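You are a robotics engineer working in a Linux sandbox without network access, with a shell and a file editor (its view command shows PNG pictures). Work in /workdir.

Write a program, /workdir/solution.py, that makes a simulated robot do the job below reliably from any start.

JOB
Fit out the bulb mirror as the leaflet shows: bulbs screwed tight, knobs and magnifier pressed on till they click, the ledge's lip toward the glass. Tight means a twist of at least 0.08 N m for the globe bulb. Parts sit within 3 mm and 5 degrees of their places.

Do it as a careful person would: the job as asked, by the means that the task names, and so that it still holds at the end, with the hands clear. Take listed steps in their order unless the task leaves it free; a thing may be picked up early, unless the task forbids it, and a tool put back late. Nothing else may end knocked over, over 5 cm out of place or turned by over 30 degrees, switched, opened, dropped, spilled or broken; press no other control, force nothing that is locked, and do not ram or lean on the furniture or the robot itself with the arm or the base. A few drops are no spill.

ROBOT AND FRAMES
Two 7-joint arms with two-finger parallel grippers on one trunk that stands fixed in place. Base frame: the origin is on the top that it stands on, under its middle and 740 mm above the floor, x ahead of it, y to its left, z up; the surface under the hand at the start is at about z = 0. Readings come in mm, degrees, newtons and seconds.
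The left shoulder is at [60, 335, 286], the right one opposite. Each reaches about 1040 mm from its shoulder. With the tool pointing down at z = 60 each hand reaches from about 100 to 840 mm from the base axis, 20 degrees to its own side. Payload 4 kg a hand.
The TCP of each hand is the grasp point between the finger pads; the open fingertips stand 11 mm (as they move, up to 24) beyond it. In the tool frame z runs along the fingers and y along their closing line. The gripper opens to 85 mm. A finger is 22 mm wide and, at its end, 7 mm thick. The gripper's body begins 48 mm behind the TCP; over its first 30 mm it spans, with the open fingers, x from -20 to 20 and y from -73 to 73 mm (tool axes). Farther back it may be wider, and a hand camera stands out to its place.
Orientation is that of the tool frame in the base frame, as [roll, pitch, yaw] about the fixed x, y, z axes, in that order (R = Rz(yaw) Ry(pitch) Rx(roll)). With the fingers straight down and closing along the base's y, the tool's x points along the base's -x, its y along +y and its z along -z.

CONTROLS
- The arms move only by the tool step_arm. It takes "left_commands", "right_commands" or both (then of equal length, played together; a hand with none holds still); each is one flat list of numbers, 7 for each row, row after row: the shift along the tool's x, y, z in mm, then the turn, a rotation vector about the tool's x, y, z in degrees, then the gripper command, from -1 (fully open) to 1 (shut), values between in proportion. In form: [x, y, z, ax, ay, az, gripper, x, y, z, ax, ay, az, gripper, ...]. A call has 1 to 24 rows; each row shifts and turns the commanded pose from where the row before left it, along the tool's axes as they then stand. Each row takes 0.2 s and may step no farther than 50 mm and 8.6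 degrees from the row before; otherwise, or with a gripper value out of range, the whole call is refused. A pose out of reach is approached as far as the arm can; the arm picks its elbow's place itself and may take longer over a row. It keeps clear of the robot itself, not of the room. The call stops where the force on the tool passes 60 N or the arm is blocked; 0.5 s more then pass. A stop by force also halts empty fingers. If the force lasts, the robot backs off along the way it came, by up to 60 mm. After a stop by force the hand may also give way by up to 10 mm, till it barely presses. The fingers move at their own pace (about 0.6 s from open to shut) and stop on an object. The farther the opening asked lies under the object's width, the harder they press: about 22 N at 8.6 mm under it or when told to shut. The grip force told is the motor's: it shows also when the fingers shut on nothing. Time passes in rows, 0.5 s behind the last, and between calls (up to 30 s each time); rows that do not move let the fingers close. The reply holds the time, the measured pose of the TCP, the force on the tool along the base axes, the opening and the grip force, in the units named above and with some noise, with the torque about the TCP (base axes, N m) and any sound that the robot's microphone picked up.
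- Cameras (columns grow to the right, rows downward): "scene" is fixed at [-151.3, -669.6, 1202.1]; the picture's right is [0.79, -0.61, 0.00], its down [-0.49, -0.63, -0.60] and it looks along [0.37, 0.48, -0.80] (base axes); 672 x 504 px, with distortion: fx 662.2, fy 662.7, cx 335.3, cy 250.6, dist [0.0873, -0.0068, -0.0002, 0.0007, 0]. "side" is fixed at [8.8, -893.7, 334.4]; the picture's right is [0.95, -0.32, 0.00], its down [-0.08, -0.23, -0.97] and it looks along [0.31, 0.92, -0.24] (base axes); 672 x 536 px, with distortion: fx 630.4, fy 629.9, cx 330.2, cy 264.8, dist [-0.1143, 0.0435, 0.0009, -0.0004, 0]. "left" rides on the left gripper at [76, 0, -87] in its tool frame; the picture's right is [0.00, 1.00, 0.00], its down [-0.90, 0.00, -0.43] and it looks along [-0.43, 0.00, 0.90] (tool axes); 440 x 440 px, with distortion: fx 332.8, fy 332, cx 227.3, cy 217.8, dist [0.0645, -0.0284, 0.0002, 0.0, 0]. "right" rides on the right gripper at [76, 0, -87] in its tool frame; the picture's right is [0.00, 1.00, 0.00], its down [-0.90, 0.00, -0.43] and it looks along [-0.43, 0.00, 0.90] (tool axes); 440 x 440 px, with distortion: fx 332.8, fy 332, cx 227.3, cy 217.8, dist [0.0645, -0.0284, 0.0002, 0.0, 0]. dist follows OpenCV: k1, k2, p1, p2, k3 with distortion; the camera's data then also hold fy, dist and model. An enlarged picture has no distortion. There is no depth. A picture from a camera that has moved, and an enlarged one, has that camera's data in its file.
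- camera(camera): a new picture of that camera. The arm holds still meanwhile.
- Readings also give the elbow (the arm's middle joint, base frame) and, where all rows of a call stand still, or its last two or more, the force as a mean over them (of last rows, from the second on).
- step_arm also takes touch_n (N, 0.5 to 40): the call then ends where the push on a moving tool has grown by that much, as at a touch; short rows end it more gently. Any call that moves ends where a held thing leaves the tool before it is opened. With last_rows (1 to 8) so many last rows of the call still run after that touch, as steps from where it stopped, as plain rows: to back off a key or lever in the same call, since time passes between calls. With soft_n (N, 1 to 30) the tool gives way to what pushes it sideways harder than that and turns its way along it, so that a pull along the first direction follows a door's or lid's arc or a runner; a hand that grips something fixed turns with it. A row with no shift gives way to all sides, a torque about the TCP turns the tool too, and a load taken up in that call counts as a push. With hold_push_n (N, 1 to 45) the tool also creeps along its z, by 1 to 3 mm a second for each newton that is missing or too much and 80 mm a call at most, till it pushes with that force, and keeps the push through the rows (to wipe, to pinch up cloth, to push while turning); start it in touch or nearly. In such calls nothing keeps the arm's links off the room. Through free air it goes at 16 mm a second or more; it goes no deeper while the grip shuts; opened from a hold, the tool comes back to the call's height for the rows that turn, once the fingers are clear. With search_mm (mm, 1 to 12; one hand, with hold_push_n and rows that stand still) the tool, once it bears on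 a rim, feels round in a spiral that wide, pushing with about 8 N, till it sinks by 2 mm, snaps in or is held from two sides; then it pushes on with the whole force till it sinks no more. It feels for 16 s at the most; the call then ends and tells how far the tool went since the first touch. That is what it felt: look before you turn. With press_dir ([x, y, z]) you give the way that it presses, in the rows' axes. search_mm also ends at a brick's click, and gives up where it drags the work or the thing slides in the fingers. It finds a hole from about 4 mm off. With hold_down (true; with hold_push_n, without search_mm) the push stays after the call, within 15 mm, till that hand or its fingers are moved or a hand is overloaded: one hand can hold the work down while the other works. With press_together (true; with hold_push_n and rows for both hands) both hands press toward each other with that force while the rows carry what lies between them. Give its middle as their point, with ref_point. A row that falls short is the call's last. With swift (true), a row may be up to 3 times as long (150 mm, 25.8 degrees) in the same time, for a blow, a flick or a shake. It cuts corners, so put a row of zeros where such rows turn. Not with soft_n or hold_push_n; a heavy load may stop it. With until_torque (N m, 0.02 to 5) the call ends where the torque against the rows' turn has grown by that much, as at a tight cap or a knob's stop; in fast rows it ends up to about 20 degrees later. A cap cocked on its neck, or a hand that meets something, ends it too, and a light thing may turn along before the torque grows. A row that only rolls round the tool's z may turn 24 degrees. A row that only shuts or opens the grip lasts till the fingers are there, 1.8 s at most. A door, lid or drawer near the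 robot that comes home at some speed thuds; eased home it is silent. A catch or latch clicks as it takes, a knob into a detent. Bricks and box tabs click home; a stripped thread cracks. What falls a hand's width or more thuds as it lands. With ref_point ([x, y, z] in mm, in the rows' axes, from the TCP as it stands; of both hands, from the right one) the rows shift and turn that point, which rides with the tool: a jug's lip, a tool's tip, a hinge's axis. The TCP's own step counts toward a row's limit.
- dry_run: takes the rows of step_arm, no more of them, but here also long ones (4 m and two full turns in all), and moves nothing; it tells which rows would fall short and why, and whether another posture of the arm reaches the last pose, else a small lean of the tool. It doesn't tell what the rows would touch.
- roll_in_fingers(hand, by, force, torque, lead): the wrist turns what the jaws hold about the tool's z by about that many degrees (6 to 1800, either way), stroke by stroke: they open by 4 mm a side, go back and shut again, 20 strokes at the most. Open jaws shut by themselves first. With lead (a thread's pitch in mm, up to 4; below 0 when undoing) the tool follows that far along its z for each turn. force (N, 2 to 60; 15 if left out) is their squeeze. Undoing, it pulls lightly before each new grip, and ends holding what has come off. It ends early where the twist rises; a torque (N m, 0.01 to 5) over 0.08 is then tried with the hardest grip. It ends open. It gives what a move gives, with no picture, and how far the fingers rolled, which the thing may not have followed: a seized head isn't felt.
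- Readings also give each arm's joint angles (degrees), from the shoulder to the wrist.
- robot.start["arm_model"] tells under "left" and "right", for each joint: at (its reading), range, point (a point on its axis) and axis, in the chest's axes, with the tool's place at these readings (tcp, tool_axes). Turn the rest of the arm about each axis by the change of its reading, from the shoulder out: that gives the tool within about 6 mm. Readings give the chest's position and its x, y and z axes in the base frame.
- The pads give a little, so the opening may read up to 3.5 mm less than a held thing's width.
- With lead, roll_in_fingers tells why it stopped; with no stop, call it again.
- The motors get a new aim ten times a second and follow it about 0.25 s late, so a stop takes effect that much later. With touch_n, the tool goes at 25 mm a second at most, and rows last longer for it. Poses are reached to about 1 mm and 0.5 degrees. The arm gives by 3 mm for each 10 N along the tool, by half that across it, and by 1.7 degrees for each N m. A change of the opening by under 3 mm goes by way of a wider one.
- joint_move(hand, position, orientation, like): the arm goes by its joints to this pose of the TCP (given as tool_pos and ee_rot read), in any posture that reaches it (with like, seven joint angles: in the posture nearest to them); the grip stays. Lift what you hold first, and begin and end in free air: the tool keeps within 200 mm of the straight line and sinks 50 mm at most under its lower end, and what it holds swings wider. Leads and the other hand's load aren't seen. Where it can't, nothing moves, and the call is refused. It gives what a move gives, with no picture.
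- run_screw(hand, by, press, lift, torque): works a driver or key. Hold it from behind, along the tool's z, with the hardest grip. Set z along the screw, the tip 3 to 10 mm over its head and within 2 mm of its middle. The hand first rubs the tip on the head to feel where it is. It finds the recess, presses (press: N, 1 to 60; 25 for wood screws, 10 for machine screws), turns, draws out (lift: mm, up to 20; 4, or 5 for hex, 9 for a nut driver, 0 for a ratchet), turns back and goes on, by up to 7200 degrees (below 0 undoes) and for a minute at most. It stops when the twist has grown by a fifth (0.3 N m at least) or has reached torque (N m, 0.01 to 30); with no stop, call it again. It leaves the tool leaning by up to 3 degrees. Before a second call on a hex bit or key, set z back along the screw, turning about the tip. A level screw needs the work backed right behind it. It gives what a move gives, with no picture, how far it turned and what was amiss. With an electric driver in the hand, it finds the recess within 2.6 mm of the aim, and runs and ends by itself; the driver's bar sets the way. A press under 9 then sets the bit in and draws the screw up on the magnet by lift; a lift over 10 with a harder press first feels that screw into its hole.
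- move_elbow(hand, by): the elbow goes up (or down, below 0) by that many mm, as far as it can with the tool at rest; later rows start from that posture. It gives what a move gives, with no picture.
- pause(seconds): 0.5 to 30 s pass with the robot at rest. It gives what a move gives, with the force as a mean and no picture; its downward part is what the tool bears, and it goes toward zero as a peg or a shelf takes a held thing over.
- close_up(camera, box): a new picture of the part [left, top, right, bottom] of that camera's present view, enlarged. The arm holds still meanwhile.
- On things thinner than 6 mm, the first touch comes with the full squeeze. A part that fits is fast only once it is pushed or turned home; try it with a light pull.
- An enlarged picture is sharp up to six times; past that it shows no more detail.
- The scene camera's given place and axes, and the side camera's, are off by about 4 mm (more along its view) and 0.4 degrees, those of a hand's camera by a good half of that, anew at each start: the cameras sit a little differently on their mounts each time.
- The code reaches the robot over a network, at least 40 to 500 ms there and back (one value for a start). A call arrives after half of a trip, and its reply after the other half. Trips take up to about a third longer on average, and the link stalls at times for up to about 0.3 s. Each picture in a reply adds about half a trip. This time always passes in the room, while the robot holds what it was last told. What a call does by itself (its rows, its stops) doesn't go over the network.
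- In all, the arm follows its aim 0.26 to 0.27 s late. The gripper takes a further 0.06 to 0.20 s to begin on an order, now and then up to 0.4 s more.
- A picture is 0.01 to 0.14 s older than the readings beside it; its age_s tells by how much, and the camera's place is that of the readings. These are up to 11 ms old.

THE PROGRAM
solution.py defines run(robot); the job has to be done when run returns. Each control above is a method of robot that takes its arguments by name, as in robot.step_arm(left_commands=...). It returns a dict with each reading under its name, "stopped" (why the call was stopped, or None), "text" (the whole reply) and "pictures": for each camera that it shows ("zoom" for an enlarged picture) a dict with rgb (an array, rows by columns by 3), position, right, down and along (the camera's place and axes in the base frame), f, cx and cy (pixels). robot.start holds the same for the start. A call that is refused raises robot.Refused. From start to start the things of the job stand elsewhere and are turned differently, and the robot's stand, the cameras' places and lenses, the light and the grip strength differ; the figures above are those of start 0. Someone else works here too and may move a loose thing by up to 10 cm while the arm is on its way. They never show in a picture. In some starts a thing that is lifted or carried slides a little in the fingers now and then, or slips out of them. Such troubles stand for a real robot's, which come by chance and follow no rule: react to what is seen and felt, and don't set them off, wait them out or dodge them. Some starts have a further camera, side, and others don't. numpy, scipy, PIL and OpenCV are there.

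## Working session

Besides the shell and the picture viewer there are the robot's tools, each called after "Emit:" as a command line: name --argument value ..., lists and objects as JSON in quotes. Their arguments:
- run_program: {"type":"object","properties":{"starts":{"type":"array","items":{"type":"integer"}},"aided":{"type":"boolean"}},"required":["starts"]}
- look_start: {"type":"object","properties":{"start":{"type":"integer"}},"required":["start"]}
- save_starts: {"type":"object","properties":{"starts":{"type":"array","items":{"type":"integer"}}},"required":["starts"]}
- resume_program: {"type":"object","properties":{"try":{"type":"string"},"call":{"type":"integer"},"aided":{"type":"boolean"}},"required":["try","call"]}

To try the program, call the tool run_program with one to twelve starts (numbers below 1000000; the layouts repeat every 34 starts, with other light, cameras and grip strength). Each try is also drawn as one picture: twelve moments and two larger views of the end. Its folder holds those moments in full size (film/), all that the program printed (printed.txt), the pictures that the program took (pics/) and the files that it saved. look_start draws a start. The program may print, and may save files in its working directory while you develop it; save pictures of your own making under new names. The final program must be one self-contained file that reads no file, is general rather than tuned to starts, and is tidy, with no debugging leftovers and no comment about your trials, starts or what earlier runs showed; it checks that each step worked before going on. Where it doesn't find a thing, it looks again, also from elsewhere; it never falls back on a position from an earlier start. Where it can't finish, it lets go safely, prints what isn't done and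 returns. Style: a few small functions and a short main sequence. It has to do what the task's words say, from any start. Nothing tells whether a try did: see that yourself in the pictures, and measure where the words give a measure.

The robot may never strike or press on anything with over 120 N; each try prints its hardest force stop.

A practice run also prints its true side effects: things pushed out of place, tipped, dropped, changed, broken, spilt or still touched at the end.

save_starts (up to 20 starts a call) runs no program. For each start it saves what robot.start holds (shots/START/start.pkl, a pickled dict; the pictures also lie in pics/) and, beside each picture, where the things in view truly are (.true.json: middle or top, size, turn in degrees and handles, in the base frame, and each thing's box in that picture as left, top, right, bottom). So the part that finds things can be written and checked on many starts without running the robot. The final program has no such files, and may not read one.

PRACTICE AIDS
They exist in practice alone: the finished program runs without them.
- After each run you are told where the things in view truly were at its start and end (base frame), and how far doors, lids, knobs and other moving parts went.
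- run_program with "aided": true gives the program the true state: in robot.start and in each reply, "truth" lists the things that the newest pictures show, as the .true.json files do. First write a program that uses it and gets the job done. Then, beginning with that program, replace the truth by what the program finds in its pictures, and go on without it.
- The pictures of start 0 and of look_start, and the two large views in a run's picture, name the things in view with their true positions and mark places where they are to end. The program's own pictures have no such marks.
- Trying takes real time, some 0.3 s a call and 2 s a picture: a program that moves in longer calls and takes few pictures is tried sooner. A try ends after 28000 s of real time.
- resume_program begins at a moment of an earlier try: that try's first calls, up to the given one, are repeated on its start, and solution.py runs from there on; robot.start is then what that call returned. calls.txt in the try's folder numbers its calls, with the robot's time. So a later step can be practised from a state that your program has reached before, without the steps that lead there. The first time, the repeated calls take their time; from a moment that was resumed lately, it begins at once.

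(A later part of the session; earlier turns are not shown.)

```bash
cd /workdir && cat src/30_vision.py src/35_finding.py
```

```text
# ---------------------------------------------------------------- seeing

def tints_of(rgb):
    """The picture as it is, and channels in which gold and pink reach about 100."""
    r, g, b = np.moveaxis(rgb, -1, 0)
    return {"any": rgb, "gold": 125 * (np.minimum(r, g) - b) / (g + 20), "pink": 750 * ((r + b) / 2 - g) / (g + 20)}


def camera_of(picture):
    return pose(picture["position"], np.c_[picture["right"], picture["down"], picture["along"]])


class View:
    """A picture of a hand's camera, with the parts masked that the own fingers hide."""

    def __init__(self, picture, arm):
        self.arm, self.tool = arm, arm.pose
        self.f, self.middle = picture["f"], np.array([picture["cx"], picture["cy"]])
        self.given = camera_of(picture)
        self.tints = tints_of(cv2.GaussianBlur(picture["rgb"].astype(np.float32), (0, 0), 0.8))
        self.free = np.ones(picture["rgb"].shape[:2], np.float32)
        self.hide(apply(self.tool, piece) for piece in finger_pieces(arm.width))

    @property
    def camera(self):
        return self.given @ nudge(self.arm.mount)

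    def pixels(self, points, matrix=None):
        """Where points show in the picture, and their depth; matrix takes them to the camera's axes."""
        local = apply(inv(self.camera) if matrix is None else matrix, points)
        depth = np.maximum(local[..., 2], 1)
        return self.middle + self.f * local[..., :2] / depth[..., None], depth

    def rays(self, pixels):
        return unit(np.c_[(pixels - self.middle) / self.f, np.ones(len(pixels))]) @ self.camera[:3, :3].T

    def hide(self, pieces):
        for piece in pieces:
            hull = cv2.convexHull(np.clip(self.pixels(piece)[0], -9000, 9000).astype(np.int32))
            cv2.fillConvexPoly(self.free, hull, 0)
            cv2.polylines(self.free, [hull], True, 0, 5)

    def sees(self, pixels):
        return sample(self.free, pixels, 0)[..., 0] > 0.99

    def brightness(self, points):
        return sample(self.tints["any"], self.pixels(points)[0], 0).sum(axis=-1) + 1

    def grain(self):
        """For each pixel the direction across its edge, as a complex number of twice the angle and size up to 1."""
        slopes = [cv2.Sobel(self.tints["any"], -1, 1 - k, k) / 4 for k in (0, 1)]
        doubled = ((slopes[0] + 1j * slopes[1]) ** 2).sum(axis=2)
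        return self.free * doubled / (abs(doubled) + 150)


def sample(image, pixels, outside=np.nan):
    flat = pixels.reshape(-1, 2).astype(np.float32)
    rows = np.resize(flat, (len(flat) // 1000 + 1, 1000, 2))
    values = cv2.remap(image, rows, None, cv2.INTER_LINEAR, borderValue=[outside] * 4).reshape(rows.size // 2, -1)
    return values[:len(flat)].reshape(*pixels.shape[:-1], values.shape[1])


def outline(view, pieces, matrix, solid):
    """Points along the visible outline of convex pieces, with their pixels and outward normals there."""
    hulls = []
    for piece in pieces:
        pixels, depth = view.pixels(piece, matrix)
        if depth.min() > 20:
            order = cv2.convexHull(pixels.astype(np.float32), returnPoints=False)[:, 0]
            order = np.r_[order, order[0]]
            hulls.append((piece[order], pixels[order[:-1]], unit(np.diff(pixels[order], axis=0)[:, ::-1] * [1, -1])))
    found = [np.zeros((0, 7))]
    for ring, _, normals in hulls:
        run = np.r_[0, np.cumsum(norm(np.diff(ring, axis=0)))]
        steps = np.arange(1, run[-1], max(2, run[-1] / 120))
        points = np.c_[tuple(np.interp(steps, run, column) for column in ring.T)]
        pixels, depth = view.pixels(points, matrix)
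        normals = normals[np.searchsorted(run, steps, "right") - 1]
        beside = pixels + normals * (view.f / depth)[:, None]
        keep = view.sees(pixels)
        for other, vertices, outward in hulls:
            if solid and other is not ring:
                keep &= (beside @ outward.T - (vertices * outward).sum(axis=1)).max(axis=1) > 0
        found.append(np.c_[points, pixels, normals][keep])
    return np.vstack(found)


def edges(view, shape, matrix, span):
    """For the shape's lines: points, the edge nearby (pixel, normal), how clear it is (0 to 1), and how far off."""
    eye = inv(matrix)[:3, 3]
    marks = [mark for mark in shape.marks if (eye[2] - mark[0, 2]) * (mark[0, 2] + 0.1) > 0]
    lines = np.vstack([outline(view, shape.pieces if shape.tint else [], matrix, True),
                       outline(view, marks, matrix, False)])
    points, pixels, normals = np.split(lines[lines[:, 2] > shape.hidden_under], [3, 5], axis=1)
    scale = view.f / view.pixels(points, matrix)[1]
    offsets = np.maximum(span * scale, 2.5)[:, None] * np.linspace(-1, 1, 21)
    probes = pixels[:, None] + offsets[..., None] * normals[:, None]
    image, step = view.tints[shape.tint or "any"], (normals * np.maximum(offsets[:, 11:12], 1))[:, None]
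    across, along = (np.nan_to_num(sample(image, probes - way) - sample(image, probes + way))
                     for way in (step, step[..., ::-1] * [1, -1]))
    rise = across[..., 0] if shape.tint == "gold" else norm(across)
    rise = np.maximum(rise - norm(along), 0) * view.sees(probes)
    peaks = (rise[:, 1:-1] >= rise[:, :-2]) & (rise[:, 1:-1] > rise[:, 2:])
    merit = peaks * np.sqrt(rise[:, 1:-1]) * (1 - 0.6 * np.linspace(-0.9, 0.9, 19) ** 2)
    rows, best = np.arange(len(points)), merit.argmax(axis=1) + 1
    before, top, after = (rise[rows, best + k] for k in (-1, 0, 1))
    between = np.clip((after - before) / (2 * (2 * top - before - after) + 1e-6), -0.5, 0.5)
    off = offsets[rows, best] + between * offsets[:, 11]
    clear = peaks[rows, best - 1] * top ** 2 / (top ** 2 + 64)
    return points, pixels + off[:, None] * normals, normals, clear, abs(off) / np.maximum(scale, 1)


def adjust(views, shape, place, sigma, spans):
    """Fits the numbers, each expected within sigma of 0, that place(numbers, view) turns into a pose in a camera."""
    def gaps(numbers):
        found = [np.zeros(0)]
        for view, (points, targets, normals, _, _) in zip(views, seen):
            pixels, depth = view.pixels(points, place(numbers, view))
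            found.append(((pixels - targets) * normals).sum(axis=1) * depth / view.f / (span / 4))
        return np.concatenate(found)

    numbers, prior = np.zeros(len(sigma)), np.diag(1 / np.square(sigma))
    for span in spans:
        seen = [edges(view, shape, place(numbers, view), span) for view in views]
        trust = np.concatenate([[]] + [clear / np.sqrt(len(clear) + 1) for *_, clear, _ in seen])
        gap = gaps(numbers)
        slopes = np.array([(gaps(numbers + 0.01 * row) - gap) / 0.01 for row in np.eye(len(sigma))])
        step = np.zeros(len(sigma))
        for width in (9, 4, 2, 1, 1):
            weighted = slopes * trust / (1 + (gap + step @ slopes) ** 2 / width)
            step = -np.linalg.solve(weighted @ slopes.T + prior, weighted @ gap + prior @ numbers)
        numbers = numbers + step
    return numbers


def agreement(views, shape, where):
    """The share of the shape's visible lines that lie on edges in the pictures."""
    seen = [edges(view, shape, inv(view.camera) @ where, 2) for view in views]
    return sum(clear[off < 1].sum() for *_, clear, off in seen) / (sum(len(off) for *_, off in seen) + 15)


def fit(views, shape, guess, sigma=(8, 8, 8, 15, 15, 15), spans=(7, 5, 3.5, 2.5, 1.5, 1), axes=np.eye(3)):
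    """The pose near the guess that fits the pictures best, and its agreement; sigma is meant along the axes."""
    pivot = pose(guess[:3, 3], axes)
    before, after = {view: inv(view.camera) @ pivot for view in views}, inv(pivot) @ guess
    six = adjust(views, shape, lambda six, view: before[view] @ nudge(six) @ after, sigma, spans)
    where = pivot @ nudge(six) @ after
    return where, agreement(views, shape, where)


def calibrate(views, frame):
    """Finds how the cameras really sit on the hands, from views of the frame from several sides."""
    arms = list(dict.fromkeys(view.arm for view in views))
    level = shift(*frame.centre[:2], FACE) @ turn(z=np.degrees(np.arctan2(frame.pose[1, 0], frame.pose[0, 0])))

    def place(numbers, view):
        return inv(view.given @ nudge(numbers[6 + 6 * arms.index(view.arm):][:6])) @ level @ nudge(numbers[:6])

    sigma = [9, 9, 0.1, 0.1, 0.1, 9] + [3, 3, 4, 0.4, 0.4, 0.4] * len(arms)
    numbers = adjust(views, FRAME, place, sigma, (9, 7, 5, 3, 2, 1.2, 1, 0.8)).reshape(-1, 6)
    for arm, mount in zip(arms, numbers[1:]):
        arm.mount = mount


# ---------------------------------------------------------------- finding things

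CELL = 2.0
CORNER = np.array([-200.0, -760.0])
GROUND = CORNER + CELL * np.moveaxis(np.indices((520, 760)), 0, -1)
SEARCHED = (abs(GROUND[..., 1]) < 640) & (GROUND[..., 0] > 0) & (GROUND[..., 0] < 740)


def cells(points):
    """The ground cells under the points."""
    index = np.rint((points[..., :2] - CORNER) / CELL).astype(int)
    return tuple(np.clip(index[..., k], 0, GROUND.shape[k] - 1) for k in (0, 1))


def views_of(views, point, count=5):
    """The nearest views that show the point."""
    showing = [view for view in views if view.sees(view.pixels(point[None])[0])[0]]
    return sorted(showing, key=lambda view: norm(view.camera[:3, 3] - point))[:count]


def distinct(rated, apart, axes=2):
    """Of rated poses, the best ones first, without those that lie near a better one along the first axes."""
    kept = []
    for _, where in sorted(rated, key=lambda pair: -pair[0]):
        if all(norm(where[:axes, 3] - other[:axes, 3]) > apart for other in kept):
            kept.append(where)
    return kept


def mosaic(views, tint, z, area):
    """For each ground cell of the area, the share of the views that show the tint there at that height."""
    points, tinted, seen = np.insert(GROUND[area], 2, z, axis=1), 0, 0
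    for view in views:
        pixels = view.pixels(points)[0]
        sees = view.sees(pixels)
        tinted, seen = tinted + sees * (sample(view.tints[tint], pixels)[:, 0] > 50), seen + sees
    share = np.zeros(area.shape, np.float32)
    share[area] = tinted / np.maximum(seen, 2)
    return share


def rectangles(views, tint, size, z, area, count):
    """The poses at that height at which a rectangle of that size best covers a tinted patch."""
    share, inner = mosaic(views, tint, z, area), (np.array(size)[::-1] / CELL).astype(int) | 1
    left, top, columns, rows = cv2.boundingRect((share > 0.3).astype(np.uint8))
    side, found = int(np.hypot(columns, rows)) + 30, []
    for yaw in np.arange(0, 180, np.degrees(16 / norm(size))):
        matrix = cv2.getRotationMatrix2D((0, 0), -yaw, 1)
        matrix[:, 2] = side / 2 - matrix[:, :2] @ [left + columns / 2, top + rows / 2]
        turned = cv2.warpAffine(share, matrix, (side, side))
        inside, around = (cv2.boxFilter(turned, -1, inner + rim, normalize=False, borderType=0) for rim in (0, 8))
        merit = (2 * inside - around) / inner.prod()
        for _ in range(count):
            _, best, _, at = cv2.minMaxLoc(merit)
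            cv2.circle(merit, at, int(inner.min()), 0, -1)
            column, row = cv2.invertAffineTransform(matrix) @ np.r_[at, 1]
            found.append((best, shift(*CORNER + CELL * np.array([row, column]), z) @ turn(z=yaw)))
    return distinct([(merit, where) for merit, where in found if merit > 0.15], min(size) / 2)[:count]


def round_spots(views, radius, heights, area, count):
    """The places where the views show a round outline of that radius; each edge pixel votes for its middle."""
    coarse, area = GROUND[::2, ::2], area[::2, ::2]
    votes, seen = np.zeros((2, len(heights), *area.shape))
    for view in views:
        grain = view.grain()
        thin = (cv2.Canny(view.tints["any"].astype(np.uint8), 10, 20) > 0) & (abs(grain) > 0.1)
        pixels, across = np.argwhere(thin)[:, ::-1], np.sqrt(grain[thin])
        rays, eye = view.rays(pixels), view.camera[:3, 3]
        normals = radius * unit(np.cross(rays, view.rays(pixels + np.c_[-across.imag, across.real])))
        for k, z in enumerate(heights):
            for start in (eye + normals, eye - normals):
                length = (z - start[:, 2]) / np.minimum(rays[:, 2], -0.1)
                rows, columns = cells(start + length[:, None] * rays + CELL / 2)
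                np.add.at(votes[k], (rows // 2, columns // 2), abs(across) * length / view.f)
            seen[k][area] += view.sees(view.pixels(np.insert(coarse[area], 2, z, axis=1))[0])
    merit = ndimage.gaussian_filter(votes, (0, 0.7, 0.7)) - ndimage.gaussian_filter(votes, (0, 2, 2))
    merit *= (seen > 1) / (seen + 1)
    peaks = np.argwhere((merit == ndimage.maximum_filter(merit, 5)) & (merit > merit.max() / 8))
    return distinct([(merit[k, i, j], shift(*coarse[i, j], heights[k])) for k, i, j in peaks], radius / 2)[:count]


def lineness(view, points, tangents, blur):
    """How well edges of the view run through the points along the tangents, from -1 to 1."""
    grain = view.grain()
    pixels, depth = view.pixels(points)
    grain = cv2.GaussianBlur(np.dstack([grain.real, grain.imag]), (0, 0), blur * view.f / depth.mean())
    along = unit(view.pixels(points + tangents)[0] - pixels) @ [1, 1j]
    return -((sample(grain, pixels, 0) @ [1, 1j]) * along.conj() ** 2).real


def best_fit(views, shape, guesses, **options):
    """Of several guesses at one thing: the best agreement that fitting reaches, and that pose."""
    fits = [fit(views_of(views, guess[:3, 3]), shape, guess, **options)[::-1] for guess in guesses]
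    return max(fits, key=lambda pair: pair[0], default=(0, None))


def find_large(views, shape, guesses, play):
    """Finds a large flat thing, whose height and slope are known to within its play."""
    for spans in (14, 10, 7, 5, 3, 2), (5, 3, 2, 1.5, 1):
        fits = [fit(views, shape, guess, (15, 15, play, play / 4, play / 4, 4), spans) for guess in guesses]
        where, agreeing = max(fits, key=lambda pair: pair[1], default=(None, 0))
        if agreeing < 0.25:
            raise Trouble(f"the {shape.name} is not to be seen")
        guesses = [where, where @ shift(x=7)]
    return Thing(shape, where)


def find_frame(views):
    spots = rectangles(views, "pink", (320, 260), FACE, SEARCHED, 1)
    return find_large(views, FRAME, [spot @ turn(z=yaw) @ shift(y=5) for spot in spots for yaw in (0, 180)], 2)


def find_facing(views, shape, xs, z):
    """Finds the board or the leaflet, which face the robot, by their straight edges."""
    places = box(np.arange(*xs, 6), np.arange(-300, 300, 6), [z])
    sides = np.array([mark[ends] for mark in shape.marks if len(mark) == 4
                      for ends in ([0, 1], [0, 2], [1, 3], [2, 3])])
    points, tangents = np.linspace(sides[:, 0], sides[:, 1], 8, axis=1), unit(np.diff(sides, axis=1))
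    merit = sum(lineness(view, places[:, None, None] + points, tangents, 4) for view in views)
    merit = np.sqrt(np.maximum(merit.mean(axis=2), 0)).sum(axis=1)
    guesses = distinct([(merit[k], shift(*places[k])) for k in np.argsort(-merit)[:60]], 15)
    return find_large(views, shape, guesses[:4], 0.02)


def stem_axes(views, centre):
    """Likely axes of a lying or leaning bulb with its globe there: the stem's flanks lie on edges, its neck is pale."""
    axes = directions(3000)
    axes = axes[(abs(axes[:, 2]) < 0.76) & (centre[2] - 48 * axes[:, 2] > 2)]
    heights = np.arange(-18, -49, -3)
    radii = np.interp(-heights, [-z for _, z in STEM], [r for r, _ in STEM])[:, None]
    merit = 0
    for view in views:
        ray = unit(centre - view.camera[:3, 3])
        middle, aside = heights[:, None] * axes[:, None], radii * unit(np.cross(axes, ray))[:, None]
        flanks = np.maximum(lineness(view, centre + middle + np.array([aside, -aside]), axes[:, None], 1.2), -0.1)
        edged = flanks.min(axis=0) + 0.2 * flanks.max(axis=0) - 0.1
        pale = np.minimum(view.brightness(centre + middle) / view.brightness(centre + 14 * directions(30)).mean(), 1)
        shown = (norm(np.cross(middle + aside, ray)) > GLOBE + 2) & view.sees(view.pixels(centre + middle)[0])
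        merit = merit + (shown * np.where(heights > STEM[1][1], edged + pale - 0.7, edged / 2)).sum(axis=1)
    best = distinct([(merit[k], shift(*axes[k])) for k in np.argsort(-merit)[:300]], 0.2, axes=3)
    return [where[:3, 3] for where in best[:8]]


def find_bulbs(views, area):
    """Finds globes and then their stems. One that is high enough is taken to stand upright unless it clearly leans."""
    globe, rated = Shape("globe", BULB.pieces[:1], tint="any"), []
    for spot in round_spots(views, GLOBE, np.arange(18, 92, 6), area, 30 if area is SEARCHED else 4):
        agreeing, where = best_fit(views, globe, [spot], sigma=(5, 5, 8, 0.1, 0.1, 0.1))
        if agreeing > 0.3:
            centre = where[:3, 3]
            upright, leaning = (best_fit(views, BULB, [shift(*centre) @ tipped(Z, axis) for axis in axes],
                                         sigma=(1, 1, 1, 3, 3, 3), spans=(2.5, 1.5, 1))
                                for axes in ([Z] * int(centre[2] > 47), stem_axes(views_of(views, centre, 9), centre)))
            rated.append(leaning if leaning[0] > upright[0] + 0.08 else upright)
    return rated


def hole_in(views, face):
    """How clearly the views show a dark hole in the middle of a face; below 0 if they show that there is none."""
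    evidence = 0
    for view in views:
        facing = unit(view.camera[:3, 3] - face[:3, 3]) @ face[:3, 2]
        rings = apply(face, lathe((1.5, 0), (8, 0), sides=8))
        if facing > 0.25 and view.sees(view.pixels(rings)[0]).all():
            middle, around = view.brightness(rings).reshape(2, 8)
            evidence += facing * (0.65 - min(middle.min() / around.min(), 1))
    return evidence


def hole_down(views, shape, rated):
    """Turns the rated poses of a knob or magnifier so that the face with the hole is the underside."""
    top = shift(z=shape.pieces[0][:, 2].max())
    return [(agreeing, min((where, where @ turn(x=180)), key=lambda way: hole_in(views, way @ top)))
            for agreeing, where in rated]


def find_magnifiers(views, area):
    spots = round_spots(views, 25.5, np.arange(12, 66, 6), area, 6 if area is SEARCHED else 2)
    guesses = [shift(z=z) @ turn(x=flip) for z, flip in ((-6, 0), (-1, 0), (4, 0), (-3, 180))]
    return hole_down(views, MAGNIFIER, [best_fit(views, MAGNIFIER, [spot @ guess for guess in guesses],
                                                 sigma=(4, 4, 4, 6, 6, 6)) for spot in spots])


def find_gold(views, area, shape, rests):
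    """Finds gold parts; each way to rest is told by the size from above, the middle's height and the attitudes."""
    return [best_fit(views, shape, [spot @ turn(z=yaw) @ attitude], sigma=(5, 5, 5, 8, 8, 8))
            for (size, height, attitudes), floor in product(rests, (5, 40))
            for spot in rectangles(views, "gold", size, floor + height, area, 4 if area is SEARCHED else 2)
            for attitude, yaw in product(attitudes, (0, 180))]


def find_knobs(views, area):
    rests = [((26, 26), 10, [turn()]), ((26, 20), 14, [turn(x=90)])]
    return hole_down(views, KNOB, find_gold(views, area, KNOB, rests))


def find_ledges(views, area):
    return find_gold(views, area, LEDGE, [((70, 46), 4, [turn(x=90), turn(x=-102)]),
                                          ((70, 14), 23, [turn(), turn(x=180)])])


FINDERS = {LEDGE: find_ledges, KNOB: find_knobs, MAGNIFIER: find_magnifiers, BULB: find_bulbs}
```

```bash
cd /workdir && cat src/40_arms.py src/50_planning.py
```

```text
# ---------------------------------------------------------------- arms

UPPER_ARM, FOREARM, WRIST = 421, 314, 310
LEVEL = 180  # with the TCP this high, the hand and its load pass over all parts


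class Link:
    """Calls the robot's controls, keeps the newest readings and notes a click."""

    def __init__(self, robot):
        self.robot, self.readings, self.clicked = robot, dict(robot.start), False

    def call(self, control, **arguments):
        try:
            reply = getattr(self.robot, control)(**arguments)
        except self.robot.Refused as refusal:
            raise Trouble(f"{control} was refused: {refusal}") from None
        self.readings.update(reply)
        self.clicked |= any(line.startswith("heard") and "snap" in line for line in reply["text"].splitlines())
        return reply


def straight(waypoints, step=42):
    """The poses, a row apart, on straight lines from the first waypoint through the others."""
    poses = []
    for start, end in zip(waypoints, waypoints[1:]):
        six = difference(start, end)
        count = int(max(norm(six[:3]) / step, norm(six[3:]) / 7.5)) + 1
        poses += [start @ nudge(six * k / count) for k in range(1, count + 1)]
    return poses


class Arm:
    """An arm with its gripper and camera. Its load is the held part, with a pose in the tool's axes."""

    def __init__(self, link, side):
        self.link, self.side, self.sign = link, side, 1 if side == "left" else -1
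        self.shoulder = np.array([60, 335 * self.sign, 286])
        self.opening, self.load, self.mount = 85, None, np.zeros(6)
        self.lens = link.readings["pictures"][side]
        self.eye = inv(self.pose) @ camera_of(self.lens)

    def reading(self, name):
        return self.link.readings[f"{self.side}_{name}"]

    @property
    def pose(self):
        return pose(self.reading("tool_pos"), Rotation.from_euler("xyz", self.reading("ee_rot"), True).as_matrix())

    @property
    def width(self):
        return self.reading("width")

    @property
    def swing(self):
        """How far the elbow has swung aside from upright."""
        return abs(self.reading("joint angles")[2])

    @property
    def held(self):
        """The pose of the load in the base frame."""
        return self.pose @ self.load.pose

    def hand_pieces(self):
        return [apply(self.pose, piece) for piece in finger_pieces(self.width) + BODY]

    def load_pieces(self):
        return [apply(self.pose, piece) for piece in self.load.pieces()] if self.load else []

    def stance(self, tool):
        """A pose as the TCP's height, the wrist's radius and bearing from the shoulder, the twist, and the lean."""
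        x, y, _ = tool[:3, 3] - WRIST * tool[:3, 2] - self.shoulder
        wrist, heading = complex(x, y), complex(tool[0, 0] - tool[1, 1], tool[1, 0] + tool[0, 1])
        lean = complex(*tool[:2, 2]) * abs(wrist) / wrist
        return np.r_[tool[2, 3], abs(wrist), np.angle([wrist, wrist / heading], True), lean.real, lean.imag, tool[2, 2]]

    def pose_at(self, height, radius, bearing, twist, *lean):
        axes = (turn(z=bearing) @ tipped(-Z, np.array(lean)) @ DOWN @ turn(z=twist))[:3, :3]
        x, y, _ = self.shoulder + apply(turn(z=bearing), radius * X) + WRIST * axes[:, 2]
        return pose((x, y, height), axes)

    def posture(self, tool):
        """Roughly the joints' angles with the elbow up: bearing, pitch, elbow, and the wrist's roll, bend, twist."""
        x, y, rise = tool[:3, 3] - WRIST * tool[:3, 2] - self.shoulder
        cosine = (x * x + y * y + rise * rise - UPPER_ARM ** 2 - FOREARM ** 2) / (2 * UPPER_ARM * FOREARM)
        elbow = np.arccos(min(max(cosine, -1), 1))
        pitch = np.arctan2(np.hypot(x, y), rise) - np.angle(UPPER_ARM + FOREARM * np.exp(1j * elbow))
        bearing, pitch, elbow = np.degrees([np.arctan2(y, x), pitch, elbow])
        hand = turn(y=-pitch - elbow) @ turn(z=-bearing) @ tool
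        roll = np.arctan(hand[1, 2] / (hand[0, 2] + np.copysign(0.05, hand[0, 2])))
        twist = np.angle(-complex(hand[0, 0] + hand[1, 1], hand[1, 0] - hand[0, 1]) * np.exp(-1j * roll))
        return bearing, pitch, elbow, *np.degrees([roll, np.arccos(0.9999 * hand[2, 2]), twist])

    def strain(self, tool):
        """How near the pose takes the joints to their ends: 0 at ease, infinite if too near."""
        bearing, _, elbow, roll, bend, twist = self.posture(tool)
        shares = np.abs([bearing / 150, (elbow - 83) / 59, bend / 106])
        if shares.max() > 1:
            return np.inf
        return 0.06 * (shares ** 4 / (1.03 - shares)).sum() + 0.3 * (roll / 70) ** 4 + 0.3 * (twist / 130) ** 8

    def rows(self, poses):
        gripper = 1 - 2 * self.opening / 85
        rows = [np.r_[difference(start, end), gripper] for start, end in zip([self.pose] + poses, poses)]
        return {f"{self.side}_commands": np.round(rows, 4).ravel().tolist()}

    def reaches(self, waypoints):
        return "every row is in reach" in self.link.call("dry_run", **self.rows(waypoints))["text"]

    def move(self, *waypoints, step=42, **options):
        """Goes through the waypoints, and returns why it was stopped, if it was."""
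        poses, stopped = straight([self.pose, *waypoints], step), None
        while poses and not stopped:
            stopped, poses = self.link.call("step_arm", **self.rows(poses[:24]), **options)["stopped"], poses[24:]
        if self.load and (self.width < 5 or "left the tool" in (stopped or "")):
            name, self.load = self.load.shape.name, None
            raise Trouble(f"the {name} slipped from the {self.side} hand")
        return stopped

    def go(self, *waypoints, **options):
        stopped = self.move(*waypoints, **options)
        if stopped or norm(difference(self.pose, waypoints[-1])) > 12:
            raise Trouble(f"the {self.side} hand did not arrive: {stopped or 'out of reach'}")

    def settle(self, goal, within=0.6):
        """Goes to a pose nearby, and corrects till the hand is that close sideways."""
        self.go(goal, step=15)
        for _ in range(8):
            if norm(self.pose[:2, 3] - goal[:2, 3]) < within and abs(self.pose[2, 3] - goal[2, 3]) < 1.2:
                break
            self.go(self.pose @ nudge(0.7 * difference(self.pose, goal)))

    def push(self, force, rows=6, **options):
        """Presses straight down with that force."""
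        self.move(*[self.pose] * rows, hold_push_n=force, press_dir=(-self.pose[2, :3]).tolist(), **options)

    def open(self, opening):
        self.opening, self.load = opening, None
        self.move(self.pose)

    def grasp(self, part, grip):
        """Shuts the fingers on a part, which centres it between them."""
        self.open(0)
        if abs(self.width + 1 - grip.width) > 3.5:
            self.open(opening_for(grip.width))
            raise Trouble(f"the {self.side} hand missed the {part.shape.name}")
        self.load = Thing(part.shape, inv(self.pose) @ part.pose)
        self.load.pose[1, 3] = inv(grip.pose)[1, 3]

    def straighten(self, goal):
        """Goes by the joints to a pose with the fingers down, so that the elbow is up and the wrist untwisted."""
        bearing, pitch, elbow, _, bend, twist = self.posture(goal)
        self.link.call("joint_move", hand=self.side, position=goal[:3, 3].tolist(),
                       orientation=Rotation.from_matrix(goal[:3, :3]).as_euler("xyz", True).tolist(),
                       like=[-self.sign * bearing, pitch, 0, elbow, 0, bend, self.sign * twist])

    def look(self, point=None, radius=None):
        """A view of the hand's camera, enlarged to that radius around the point if one is given."""
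        middle = half = len(self.lens["rgb"]) / 2
        if point is not None:
            x, y, depth = apply(inv(self.pose @ self.eye), point)
            scale, size = self.lens["f"] / depth, 2 * half
            half = np.clip(scale * radius, size / 12, half)
            middle = np.clip([self.lens["cx"] + scale * x, self.lens["cy"] + scale * y], half, size - half)
        window = np.r_[np.full(2, middle) - half, np.full(2, middle) + half].astype(int).tolist()
        return View(self.link.call("close_up", camera=self.side, box=window)["pictures"]["zoom"], self)


# ---------------------------------------------------------------- planning

# A site: where a part's origin ends up in the frame's axes, and how far above that it is let go and first touches.
Site = namedtuple("Site", "name shape seat rest entry")
SITES = ([Site("the ledge", LEDGE, shift(*SLOT, 7.5), 0, 15.5)]
         + [Site(f"the {side} knob", KNOB, shift(*pin, 12), 3, 10) for side, pin in zip(("left", "right"), KNOB_PINS)]
         + [Site("the magnifier", MAGNIFIER, shift(*MAGNIFIER_PIN, 11), 3, 10)]
         + [Site(f"bulb {k + 1}", BULB, shift(*socket, 35.5), 8.5, 20) for k, socket in enumerate(SOCKETS)])

Option = namedtuple("Option", "cost arm grip")

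# A way to bring a part: the options that pick it and that place it, and its pose where it changes hands.
Way = namedtuple("Way", "cost pick take meeting")

LOW = 40  # what is lower than this may rise by as much again under the trunk's overhanging top


class Relief:
    """The height of things over each ground cell, without and with what overhangs, and widened by several margins."""

    MARGINS, PENALTIES = (2, 6, 10, 18), (np.inf, 2.0, 0.8, 0.3)

    def __init__(self, pieces):
        self.heights = np.zeros((2, *GROUND.shape[:2]), np.float32)
        for piece in pieces:
            patch = tuple(slice(index.min(), index.max() + 1) for index in cells(piece))
            planes = ConvexHull(piece).equations
            upward = planes[:, 2] + 1e-7
            bounds = -(GROUND[patch] @ planes[:, :2].T + planes[:, 3]) / upward
            top, bottom = bounds[..., upward > 0].min(axis=2), bounds[..., upward < 0].max(axis=2)
            for heights in self.heights[int(piece[:, 2].min() > 2 * LOW):]:
                heights[patch] = np.maximum(heights[patch], top * (top > bottom))
        discs = [norm(np.indices((margin + 1,) * 2).T * CELL - margin) < margin + 1 for margin in self.MARGINS]
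        self.widened = np.array([np.dstack([cv2.dilate(heights, disc.astype(np.uint8)) + 1 for disc in discs])
                                 for heights in self.heights])

    def lifts(self, points):
        """For each margin, how far the points would have to rise to be clear."""
        return (self.widened[(1 * (points[:, 2] > LOW), *cells(points))] - points[:, 2:]).max(axis=0)

    def crowding(self, points):
        return sum(penalty for penalty, lift in zip(self.PENALTIES, self.lifts(points)) if lift > 0.01)


def lean_of(tool):
    return np.degrees(np.arccos(-0.999999 * tool[2, 2]))


def effort(arm, tool, relief, points):
    """How awkward it is for the hand, made of these points, to come down to that pose; infinite if it can't."""
    cost = arm.strain(tool) + arm.strain(raised(tool, max(LEVEL - tool[2, 3], 0)))
    if cost == np.inf:
        return cost
    across = max(-arm.sign * tool[1, 3], 0)
    return cost + across / 300 + lean_of(tool) / 30 + (lean_of(tool) / 40) ** 2 + relief.crowding(apply(tool, points))


def cheapest(options):
    """The options that are possible, the cheapest first; each begins with its cost."""
    return sorted((option for option in options if option[0] < np.inf), key=lambda option: option[0])


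def way_in(part):
    """Shifts of a grip on the part that lead down to it; near the trunk they come in from the side."""
    aside = shift(*50 * unit(part.centre[:2]) * (norm(part.centre[:2]) < 140))
    return raised(aside, 70), raised(aside, LOW), shift(z=LOW)


def ways_to_pick(arms, part, relief):
    """Grips on a resting part, each lifted as far as it takes to keep the fingers off what is under them."""
    above = way_in(part)[0]
    for grip in GRIPS[part.shape]:
        tool, points = part.pose @ grip.pose, skin(grip.width, opening_for(grip.width))
        if lean_of(tool) < 56 and abs(tool[2, 1]) < 0.45:
            lift = max(relief.lifts(apply(tool, points))[0], 0)
            if lift < 7.5:
                tool = raised(tool, lift)
                extra = 0.2 * lift + 4 * abs(tool[2, 1]) + relief.crowding(apply(above @ tool, points))
                lifted = grip._replace(pose=inv(part.pose) @ tool)
                yield from (Option(extra + effort(arm, tool, relief, points), arm, lifted) for arm in arms)


def ways_to_place(arm, grip, shape, where, relief):
    """The poses of the tool, with their costs, that put a part with that grip there; round parts may be turned."""
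    if lean_of(grip.pose) > 81 or shape is LEDGE and grip.width > 20:
        return []
    tools = [where @ turn(z=yaw) @ grip.pose for yaw in ([0] if shape is LEDGE else range(0, 360, 15))]
    points = skin(grip.width, opening_for(grip.width))
    return cheapest((effort(arm, tool, relief, points), tool) for tool in tools)


def with_placing(options, shape, where, relief, count=60):
    """The first options again, with the cost of placing the part added."""
    return cheapest(option._replace(cost=option.cost + cost) for option in options[:count]
                    for cost, _ in ways_to_place(option.arm, option.grip, shape, where, relief)[:1])


def hands_apart(giving, taking):
    """Whether the second grip can come in along its fingers and close while the first one holds and lets go."""
    points = skin(taking.width, opening_for(taking.width))
    points = np.vstack([apply(inv(giving.pose) @ taking.pose @ shift(z=-back), points) for back in (0, 15, 40)])
    pieces = finger_pieces(giving.width) + finger_pieces(opening_for(giving.width)) + BODY
    return all((np.c_[points, np.ones(len(points))] @ ConvexHull(piece).equations.T).max(axis=1).min() > 2
               for piece in pieces)


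def meetings(giving, taking):
    """Poses of a part in mid-air, with their costs, at which both hands come down on it like a V."""
    first, second = giving.grip.pose[:3, 2], taking.grip.pose[:3, 2]
    up, across = -unit(first + second + 1e-3 * giving.grip.pose[:3, 0]), unit(first - second) * taking.arm.sign
    upright = pose(axes=np.array([np.cross(across, up), across, up]))
    for x, yaw, pitch in product((360, 420), range(-60, 61, 20), (0, -20, 20)):
        where = shift(x, 0, 200) @ turn(z=yaw) @ turn(y=pitch) @ upright
        yield sum(hand.arm.strain(where @ hand.grip.pose @ shift(z=-back))
                  for hand, back in product((giving, taking), (0, 130))) + abs(pitch) / 100 + abs(yaw) / 100, where


def ways_to_hand_over(arms, picks, shape, where, relief):
    """Ways in which one hand picks the part and the other takes it over."""
    takes = [Option(0, arm, grip) for arm, grip in product(arms, GRIPS[shape]) if grip.firm and lean_of(grip.pose) < 21]
    takes = with_placing(takes, shape, where, relief, len(takes))
    pairs = cheapest((pick.cost + take.cost + abs(angle(pick.grip.pose[:3, 2], take.grip.pose[:3, 2]) - 90) / 20,
                      pick, take) for pick, take in product(picks[:20], takes) if pick.arm is not take.arm)
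    pairs = islice((pair for pair in pairs[:150] if hands_apart(pair[1].grip, pair[2].grip)), 20)
    return [Way(cost + more + 2, pick, take, meeting) for cost, pick, take in pairs
            for more, meeting in cheapest(meetings(pick, take))[:1]]


def ways_to_look(arm, point, relief, leans=(15, 0, -12), distances=(270, 340)):
    """Poses of the tool, with their costs, from which its camera sees the point at a slant."""
    sight = apply(turn(y=-20), Z)
    for azimuth, lean, distance in product(range(0, 360, 15), leans, distances):
        tool = shift(*point) @ turn(z=azimuth) @ turn(y=lean) @ DOWN @ shift(*-distance * sight - arm.eye[:3, 3])
        ray = np.linspace(point, apply(tool, arm.eye[:3, 3]), 40)[4:]
        cost = 2 * arm.strain(tool) + (leans[0] - lean) / 25 + distance / 300 + min(relief.crowding(ray), 1.5)
        yield cost + 4 * relief.crowding(apply(raised(tool, -20), skin(85))), tool


def routes(arm, goal, relief):
    """Waypoints to the goal, with their costs: up to a level, round the shoulder, and down."""
    points = np.vstack([skin(round(arm.width))] + (arm.load.pieces() if arm.load else []))
    for level, bulge in product((LEVEL, 260, 340), (0, 0.5, 1)):
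        start, end = arm.stance(arm.pose), arm.stance(goal)
        start[0], end[0] = max(start[0], level), max(end[0], level)
        start[3] += 360 * round((arm.sign * arm.reading("joint angles")[6] - start[3]) / 360)
        stances = np.linspace(start, end, 9)
        stances[:, 1] += bulge * np.sin(np.linspace(0, np.pi, 9)) * (380 - stances[:, 1])
        waypoints = [arm.pose_at(*stance) for stance in stances]
        costs = [min(arm.strain(tool), 3) + relief.crowding(apply(raised(tool, -15), points))
                 for tool in straight(waypoints, 25)]
        yield np.mean(costs) + level / 1000 + bulge / 10, waypoints + [goal]


def ways_to_screw(arm, where, relief):
    """Poses for the start of a stroke, with their costs and how far the hand is free to turn from there."""
    tools = [where @ shift(z=11.5) @ DOWN @ turn(z=yaw) for yaw in range(0, 360, 10)]
    costs = np.array([effort(arm, tool, relief, skin(40, 58)) for tool in tools])
    for start, steps in product(range(36), (9, 6, 4, 2)):
        worst = np.take(costs, range(start, start + steps + 1), mode="wrap").max()
        yield worst + 6 / steps, arm, tools[start], 10 * steps
```

```bash
cd /workdir && cat src/60_work.py src/70_skills.py
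```

```text
# ---------------------------------------------------------------- the work place

COUNTS = {shape: sum(site.shape is shape for site in SITES) for shape in FINDERS}


class Cell:
    """The two arms, and what is known of the things before them."""

    def __init__(self, robot):
        self.link = Link(robot)
        self.arms = [Arm(self.link, side) for side in ("left", "right")]
        self.frame, self.fixtures, self.loose, self.filled = None, [], [], []
        self.last_put, self.picked_at = None, []

    def other(self, arm):
        return self.arms[arm is self.arms[0]]

    def nearest(self, point):
        return min(self.arms, key=lambda arm: norm(arm.shoulder - point))

    def seat(self, site, height=0):
        return self.frame.pose @ site.seat @ shift(z=height)

    def seated(self, without=None):
        return [Thing(site.shape, self.seat(site)) for site in self.filled if site is not without]

    def parts(self, without=None):
        return self.seated(without) + [part for part in self.loose if part is not without]

    def relief(self, without=None, arm=None):
        """The relief of all things but one loose part or one site's part, and of that arm's hand."""
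        hand = arm.hand_pieces() + arm.load_pieces() if arm else []
        return Relief(TRUNK.pieces + pieces_of(self.fixtures + self.parts(without)) + hand)


def home_of(arm):
    return shift(290, 530 * arm.sign, 300) @ turn(z=35 * arm.sign) @ DOWN


def try_travel(cell, arm, goal, *beyond):
    """Takes the hand over everything to the goal, if there is a way and it can go on to the poses beyond."""
    relief = cell.relief(arm=cell.other(arm))
    for _, waypoints in cheapest(routes(arm, goal, relief))[:3]:
        if arm.reaches(waypoints + list(beyond)):
            arm.go(*waypoints)
            return True
    return False


def park(cell, arm):
    """Takes the hand to its side of the table, and raises the elbow if it has swung aside and the joints allow it."""
    home = home_of(arm)
    if norm(difference(arm.pose, home)) > 20 and not try_travel(cell, arm, home):
        arm.go(raised(arm.pose, max(330 - arm.pose[2, 3], 0)))
        arm.straighten(home)
    if arm.swing > 20:
        with suppress(Trouble):
            arm.straighten(home)


def travel(cell, arm, goal, *beyond):
    """Like try_travel, with the other hand put out of the way first, and the elbow raised if it has swung far aside."""
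    park(cell, cell.other(arm))
    if arm.swing > 65:
        park(cell, arm)
    return try_travel(cell, arm, goal, *beyond)


def alike(tool, others):
    """How many of the other poses are nearly the same."""
    return sum(norm(difference(tool, other)) < 22 for other in others)


def hover(cell, options, *shifts):
    """Of options that end with an arm and a tool pose, returns the first that can be reached by way of these shifts
    of its pose, and goes to the first of them."""
    tried = {arm: [] for arm in cell.arms}
    for option in options:
        arm, tool = option[-2:]
        if len(tried[arm]) < 25 and not alike(tool, tried[arm]):
            if travel(cell, arm, *[step @ tool for step in shifts], tool):
                return option
            tried[arm].append(tool)
    raise Trouble("no hand can get there")


def look_around(cell, arm, point, radius, count=2):
    """Slanting views of the point from different sides, each enlarged to that radius."""
    options, views = cheapest(ways_to_look(arm, point, cell.relief())), []
    arm.open(85)
    for _ in range(count):
        _, _, tool = hover(cell, [(cost, arm, tool) for cost, tool in options])
        views.append(arm.look(point, radius))
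        options = cheapest((cost + np.interp(angle(other[:2, 0], tool[:2, 0]), (0, 90, 120, 180), (4, 0, 0, 1)), other)
                           for cost, other in options)
    return views


def watch(cell, holder):
    """Brings the other hand's camera, if it can get there, to where it sees the held part from the side."""
    arm = cell.other(holder)
    options = ways_to_look(arm, holder.held[:3, 3], cell.relief(arm=holder), (30, 15), (340, 420))
    arm.open(85)
    for _, tool in cheapest((cost + abs(angle(tool[:2, 0], holder.pose[:2, 0]) - 125) / 60, tool)
                            for cost, tool in options)[:12]:
        if try_travel(cell, arm, tool):
            return


def find_fixtures(cell, views):
    for view in views:
        view.hide(pieces_of(cell.seated()))
    cell.frame = find_frame(views)
    cell.fixtures = [cell.frame, find_facing(views, BOARD, (220, 480), 6), find_facing(views, LEAFLET, (420, 680), 0)]


def find_parts(cell, views):
    """Lists the parts that are still loose, taking the clearest finds that rest on something and overlap no other."""
    cell.loose = []
    heights = cell.relief().heights[0]
    finds = [(-agreeing, Thing(shape, where)) for shape, finder in FINDERS.items()
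             for agreeing, where in finder(views, SEARCHED) if agreeing > 0.4]
    for _, find in cheapest(finds):
        floor, lowest = heights[cells(find.centre)], np.vstack(find.pieces())[:, 2].min()
        rests = floor - 3 < find.centre[2] and -6 < lowest < 56
        alone = all(norm(part.centre[:2] - find.centre[:2]) > 24 for part in cell.parts())
        if rests and alone and sum(part.shape is find.shape for part in cell.parts()) < COUNTS[find.shape]:
            cell.loose.append(find)


def survey(cell, offset):
    """Looks over the whole table with both hands and finds everything afresh."""
    views = []
    for arm in cell.arms:
        arm.open(85)
        for x, y in ((230, 360), (450, 360), (450, 200), (230, 200), (230, 40), (450, 40)):
            if travel(cell, arm, shift(x + offset[0], y * arm.sign + offset[1], 400) @ turn(z=-90 * arm.sign) @ DOWN):
                views.append(arm.look())
    find_fixtures(cell, views)
    for arm in cell.arms[::-1]:
        views += look_around(cell, arm, cell.frame.centre, 400, 3)
    if not cell.filled:
        calibrate(views, cell.frame)
    find_fixtures(cell, views)
    find_parts(cell, views)


def measure(views, part, relief):
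    """The pose of the part that fits close views best; one that sinks into what it rests on counts for less."""
    floor, rated = ndimage.minimum_filter(relief.heights[0], 5), []
    for agreeing, guess in FINDERS[part.shape](views, norm(GROUND - part.centre[:2]) < 60):
        if agreeing > 0.3 and norm(guess[:3, 3] - part.centre) < 25:
            where, agreeing = fit(views, part.shape, guess, (2, 2, 2, 6, 6, 6), (3, 2, 1.5, 1))
            corners = np.vstack(Thing(part.shape, where).pieces())
            sunk = np.clip((floor[cells(corners)] - corners[:, 2]).max() - 2, 0, 8)
            rated += [(0.02 * sunk - agreeing, where)] * int(agreeing > 0.4)
    if not rated:
        raise Trouble(f"the {part.shape.name} is no longer where it was")
    return cheapest(rated)[0][1]


def inspect(cell, part):
    """Measures a loose part from close by."""
    views = look_around(cell, cell.nearest(part.centre), part.centre, 65, 3 if part.shape is LEDGE else 2)
    part.pose = measure(views, part, cell.relief(without=part))


def refit_frame(cell, views, hidden=()):
    for view in views:
        view.hide(pieces_of(cell.parts()) + list(hidden))
    where, agreeing = fit(views, FRAME, cell.frame.pose, sigma=(4, 4, 0.5, 0.15, 0.15, 1.5))
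    if agreeing < 0.4:
        raise Trouble("the frame is no longer where it was")
    cell.frame.pose = where


def refit_load(cell, arm, radius):
    """Measures with both cameras how the held part sits between the pads, and returns their views."""
    views = [hand.look(arm.held[:3, 3], radius) for hand in (arm, cell.other(arm))]
    views[1].hide(arm.hand_pieces())
    where, agreeing = fit(views, arm.load.shape, arm.held, sigma=(3, 1, 3, 2, 8, 1), axes=arm.pose[:3, :3])
    if agreeing < 0.43:
        raise Trouble(f"the {arm.load.shape.name} has shifted in the fingers")
    arm.load.pose = inv(arm.pose) @ where
    return views


# ---------------------------------------------------------------- the steps of the job

LEAD, TIGHT = 2.8, 0.2  # the bulbs' thread in mm a turn, and their twist in N m
ATTEMPTS = 14


def plan(cell, part, site):
    """The ways to bring the part to the site: with one hand, from hand to hand, or by way of a better spot."""
    where, relief = cell.seat(site, site.rest), cell.relief(without=part)
    picks = cheapest(pick._replace(cost=pick.cost + alike(part.pose @ pick.grip.pose, cell.picked_at))
                     for pick in ways_to_pick(cell.arms, part, relief))
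    firm = [pick for pick in picks if pick.grip.firm]
    ways = [Way(pick.cost, pick, pick, None) for pick in with_placing(firm, part.shape, where, relief)]
    if not ways or ways[0].cost > 4:
        ways += ways_to_hand_over(cell.arms, firm, part.shape, where, relief)
    detour = 30 if part is cell.last_put else 7
    return cheapest(ways + [Way(pick.cost + detour + 5 * (not pick.grip.firm), pick, None, None) for pick in picks])


def pick_up(cell, part, ways):
    """Picks the part up in the first way that is in reach, and returns that way."""
    shifts = way_in(part)
    way, arm, tool = hover(cell, [(way, way.pick.arm, part.pose @ way.pick.grip.pose) for way in ways], *shifts)
    where, agreeing = fit([arm.look(part.centre, 65)], part.shape, part.pose, sigma=(3, 3, 1, 2, 2, 2))
    if agreeing < 0.25 or norm(where[:3, 3] - part.centre) > 6:
        raise Trouble(f"the {part.shape.name} is no longer where it was")
    cell.picked_at.append(tool)
    arm.open(opening_for(way.pick.grip.width))
    arm.go(*[step @ tool for step in shifts[1:]])
    arm.go(raised(tool, 3), step=5, touch_n=4)
    arm.settle(raised(tool, -1), 1)
    arm.grasp(part, way.pick.grip)
    cell.loose.remove(part)
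    arm.go(*[step @ arm.pose for step in shifts[::-1]], step=15)
    return way


def free_spots(cell, arm):
    """Poses of the tool, with their costs, that put the held part, leaning as it is now, on the work board."""
    relief, points = cell.relief(), np.vstack([skin(round(arm.width), 85), *arm.load.pieces()])
    for spot in apply(cell.fixtures[1].pose, box((-90, -20, 50), range(-400, 401, 50), [0])):
        room = relief.crowding(spot + lathe((0, 2), (25, 2), (50, 2), sides=12))
        room += 4 * arm.strain(shift(*spot) @ DOWN)
        for yaw in range(0, 360, 45):
            tool = shift(*spot) @ turn(z=yaw) @ shift(*-arm.held[:3, 3]) @ arm.pose
            tool = raised(tool, relief.lifts(apply(tool, points))[0])
            yield room + effort(arm, tool, relief, points), arm, tool


def set_down(cell, arm):
    """Lowers the held part onto a free spot, or where it is if there is none in reach, and lets go."""
    try:
        hover(cell, cheapest(free_spots(cell, arm)), shift(z=25))
    except Trouble:
        if not arm.load:
            raise
    arm.move(raised(arm.pose, -arm.pose[2, 3]), step=3, touch_n=3)
    cell.last_put = Thing(arm.load.shape, arm.held)
    cell.loose.append(cell.last_put)
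    arm.open(opening_for(arm.width))
    arm.go(raised(arm.pose, 50), step=15)


def hand_over(cell, giver, take, meeting):
    """Passes the held part to the other hand."""
    taker, grasping = take.arm, meeting @ take.grip.pose
    taker.open(opening_for(take.grip.width))
    if not (travel(cell, giver, meeting @ inv(giver.load.pose))
            and try_travel(cell, taker, grasping @ shift(z=-130), grasping)):
        raise Trouble("the hands can't meet")
    refit_load(cell, giver, 55)
    part = Thing(giver.load.shape, giver.held)
    grasping = part.pose @ take.grip.pose
    try:
        taker.go(grasping @ shift(z=-45))
        taker.go(grasping @ shift(z=-2), step=5, touch_n=5)
        taker.settle(grasping, 1)
        taker.grasp(part, take.grip)
        giver.open(opening_for(giver.width))
    finally:
        empty = giver if taker.load else taker
        empty.move(empty.pose @ shift(z=-130), step=25)


def aim(cell, arm, site):
    """Looks at the frame and the held part, and returns the tool's pose at which the part is home."""
    watch(cell, arm)
    refit_frame(cell, refit_load(cell, arm, 110), arm.load_pieces())
    seat = cell.seat(site)
    if site.shape is not LEDGE:
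        seat = pose(seat[:3, 3], (tipped(arm.held[:3, 2], seat[:3, 2]) @ arm.held)[:3, :3])
    return seat @ inv(arm.load.pose)


def insert(arm, site, goal):
    """Lowers the held part into its place, feeling for it if need be; tells whether it went in."""
    def height():
        return arm.pose[2, 3] - goal[2, 3]

    arm.settle(raised(goal, site.entry + 3), 0.5)
    arm.move(raised(goal, site.rest - 3), step=3, touch_n=4)
    if height() > site.entry - 3:
        arm.push(9, search_mm=4)
    if height() < site.entry - 3:
        arm.push(10)
    return -7 < height() - site.rest < 3


def place(cell, arm, site):
    """Puts the held part into its site, and lets go only once it is in."""
    width = round(arm.width)
    for _ in range(4):
        grip = Grip(inv(arm.load.pose), width)
        ways = ways_to_place(arm, grip, site.shape, cell.seat(site, site.rest), cell.relief())
        hover(cell, [(arm, tool) for _, tool in ways], shift(z=site.entry - site.rest + 30))
        if insert(arm, site, aim(cell, arm, site)):
            cell.filled.append(site)
            arm.open(opening_for(width))
            arm.go(raised(arm.pose, 50), step=15)
            return park(cell, cell.other(arm))
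        arm.go(raised(arm.pose, 30), step=10)
    raise Trouble(f"{site.name} does not go in")


def bring(cell, site):
    """Takes the easiest loose part of the right kind to the site, or to a spot where it is easier to take."""
    parts = [part for part in cell.loose if part.shape is site.shape]
    for part in sorted(parts, key=lambda part: angle(part.pose[:3, 2], Z) // 30):
        inspect(cell, part)
        ways = plan(cell, part, site)
        if ways:
            _, pick, take, meeting = pick_up(cell, part, ways)
            if take is None:
                return set_down(cell, pick.arm)
            if take is not pick:
                hand_over(cell, pick.arm, take, meeting)
            return place(cell, take.arm, site)
    raise Trouble(f"no {site.shape.name} is to be seen that a hand can take")


def press(cell, site):
    """Presses a knob or the magnifier home with the shut fingers."""
    top, relief = cell.seat(site, site.shape.pieces[0][:, 2].max()), cell.relief(without=site)
    tools = [top @ turn(z=yaw) @ DOWN @ shift(z=-fingertip(0)) for yaw in range(0, 360, 15)]
    _, arm, tool = hover(cell, cheapest((effort(arm, tool, relief, skin(0)), arm, tool)
                                        for arm, tool in product(cell.arms, tools)), shift(z=45))
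    arm.open(0)
    arm.settle(raised(tool, site.entry), 1)
    arm.move(raised(tool, -3), step=3, touch_n=4)
    for force in (30, 45):
        if not cell.link.clicked:
            arm.push(force, 10)
    arm.go(raised(arm.pose, 40), step=15)


def screw(cell, site):
    """Turns a bulb that stands in its socket, stroke by stroke, till it is tight."""
    relief = cell.relief(without=site)
    ways = cheapest(way for arm in cell.arms for way in ways_to_screw(arm, cell.seat(site), relief))
    sweep, arm, tool = hover(cell, [(sweep, arm, tool) for _, arm, tool, sweep in ways], shift(z=60))
    arm.open(58)
    arm.go(tool, step=5, touch_n=5)
    for _ in range(1600 // sweep):
        arm.settle(tool, 1)
        reply = cell.link.call("roll_in_fingers", hand=arm.side, by=sweep, torque=TIGHT, lead=LEAD)
        if reply["stopped"]:
            break
    arm.go(raised(arm.pose, 50), step=15)
    if "rose to the torque" not in (reply["stopped"] or ""):
        raise Trouble(f"{site.name} did not get tight: {reply['stopped']}")


def misfit(cell, site):
    """Looks how far the part is off its seat; if it does not even stand there, the site counts as empty again."""
    seat = cell.seat(site)
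    views = look_around(cell, cell.nearest(seat[:3, 3]), seat[:3, 3], 110)
    sigma = (4, 4, 6) + (0.5 if site.shape is BULB else 3,) * 3
    where, agreeing = fit(views, site.shape.sunk(1.5 - site.seat[2, 3]), seat, sigma)
    refit_frame(cell, views)
    off = difference(cell.seat(site), where)
    if agreeing < 0.4 or norm(off[:2]) > 4 or not -5 < off[2] < site.rest + 3.5:
        cell.filled.remove(site)
        raise Trouble(f"{site.name} is not in its place")
    return off


def fit_out(cell, site):
    """Does one step of the leaflet, or what is left of it."""
    if site in cell.filled:
        misfit(cell, site)
    for _ in range(3):
        if site not in cell.filled:
            cell.link.clicked = False
            bring(cell, site)
    if site not in cell.filled:
        raise Trouble(f"there is no good grip on the {site.shape.name}")
    if site.shape is BULB:
        screw(cell, site)
    elif site.shape is not LEDGE and not cell.link.clicked:
        press(cell, site)
    off = misfit(cell, site)
    if norm(off[:3]) > 3 or norm(off[3:5]) > 5:
        cell.link.clicked = False
        raise Trouble(f"{site.name} does not sit right")


def clear_hands(cell):
    """Puts down what the hands hold and takes them away."""
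    for arm in sorted(cell.arms, key=lambda arm: arm.load is not None):
        with suppress(Trouble):
            arm.move(raised(arm.pose, max(LEVEL - arm.pose[2, 3], 0)), step=15)
        with suppress(Trouble):
            if arm.load:
                set_down(cell, arm)
            park(cell, arm)


def run(robot):
    cell, left = Cell(robot), list(SITES)
    for arm in cell.arms:
        arm.go(shift(-80, 60 * arm.sign, 90) @ arm.pose)
        arm.straighten(home_of(arm))
    for attempt in range(ATTEMPTS):
        try:
            survey(cell, 30 * directions(ATTEMPTS)[attempt, :2] * bool(attempt))
            while left:
                fit_out(cell, left[0])
                left.pop(0)
            break
        except Trouble as trouble:
            print(f"Looking again, as {trouble}.")
        finally:
            clear_hands(cell)
    print(f"Not done: {', '.join(site.name for site in left)}." if left else "The mirror is fitted out.")
```

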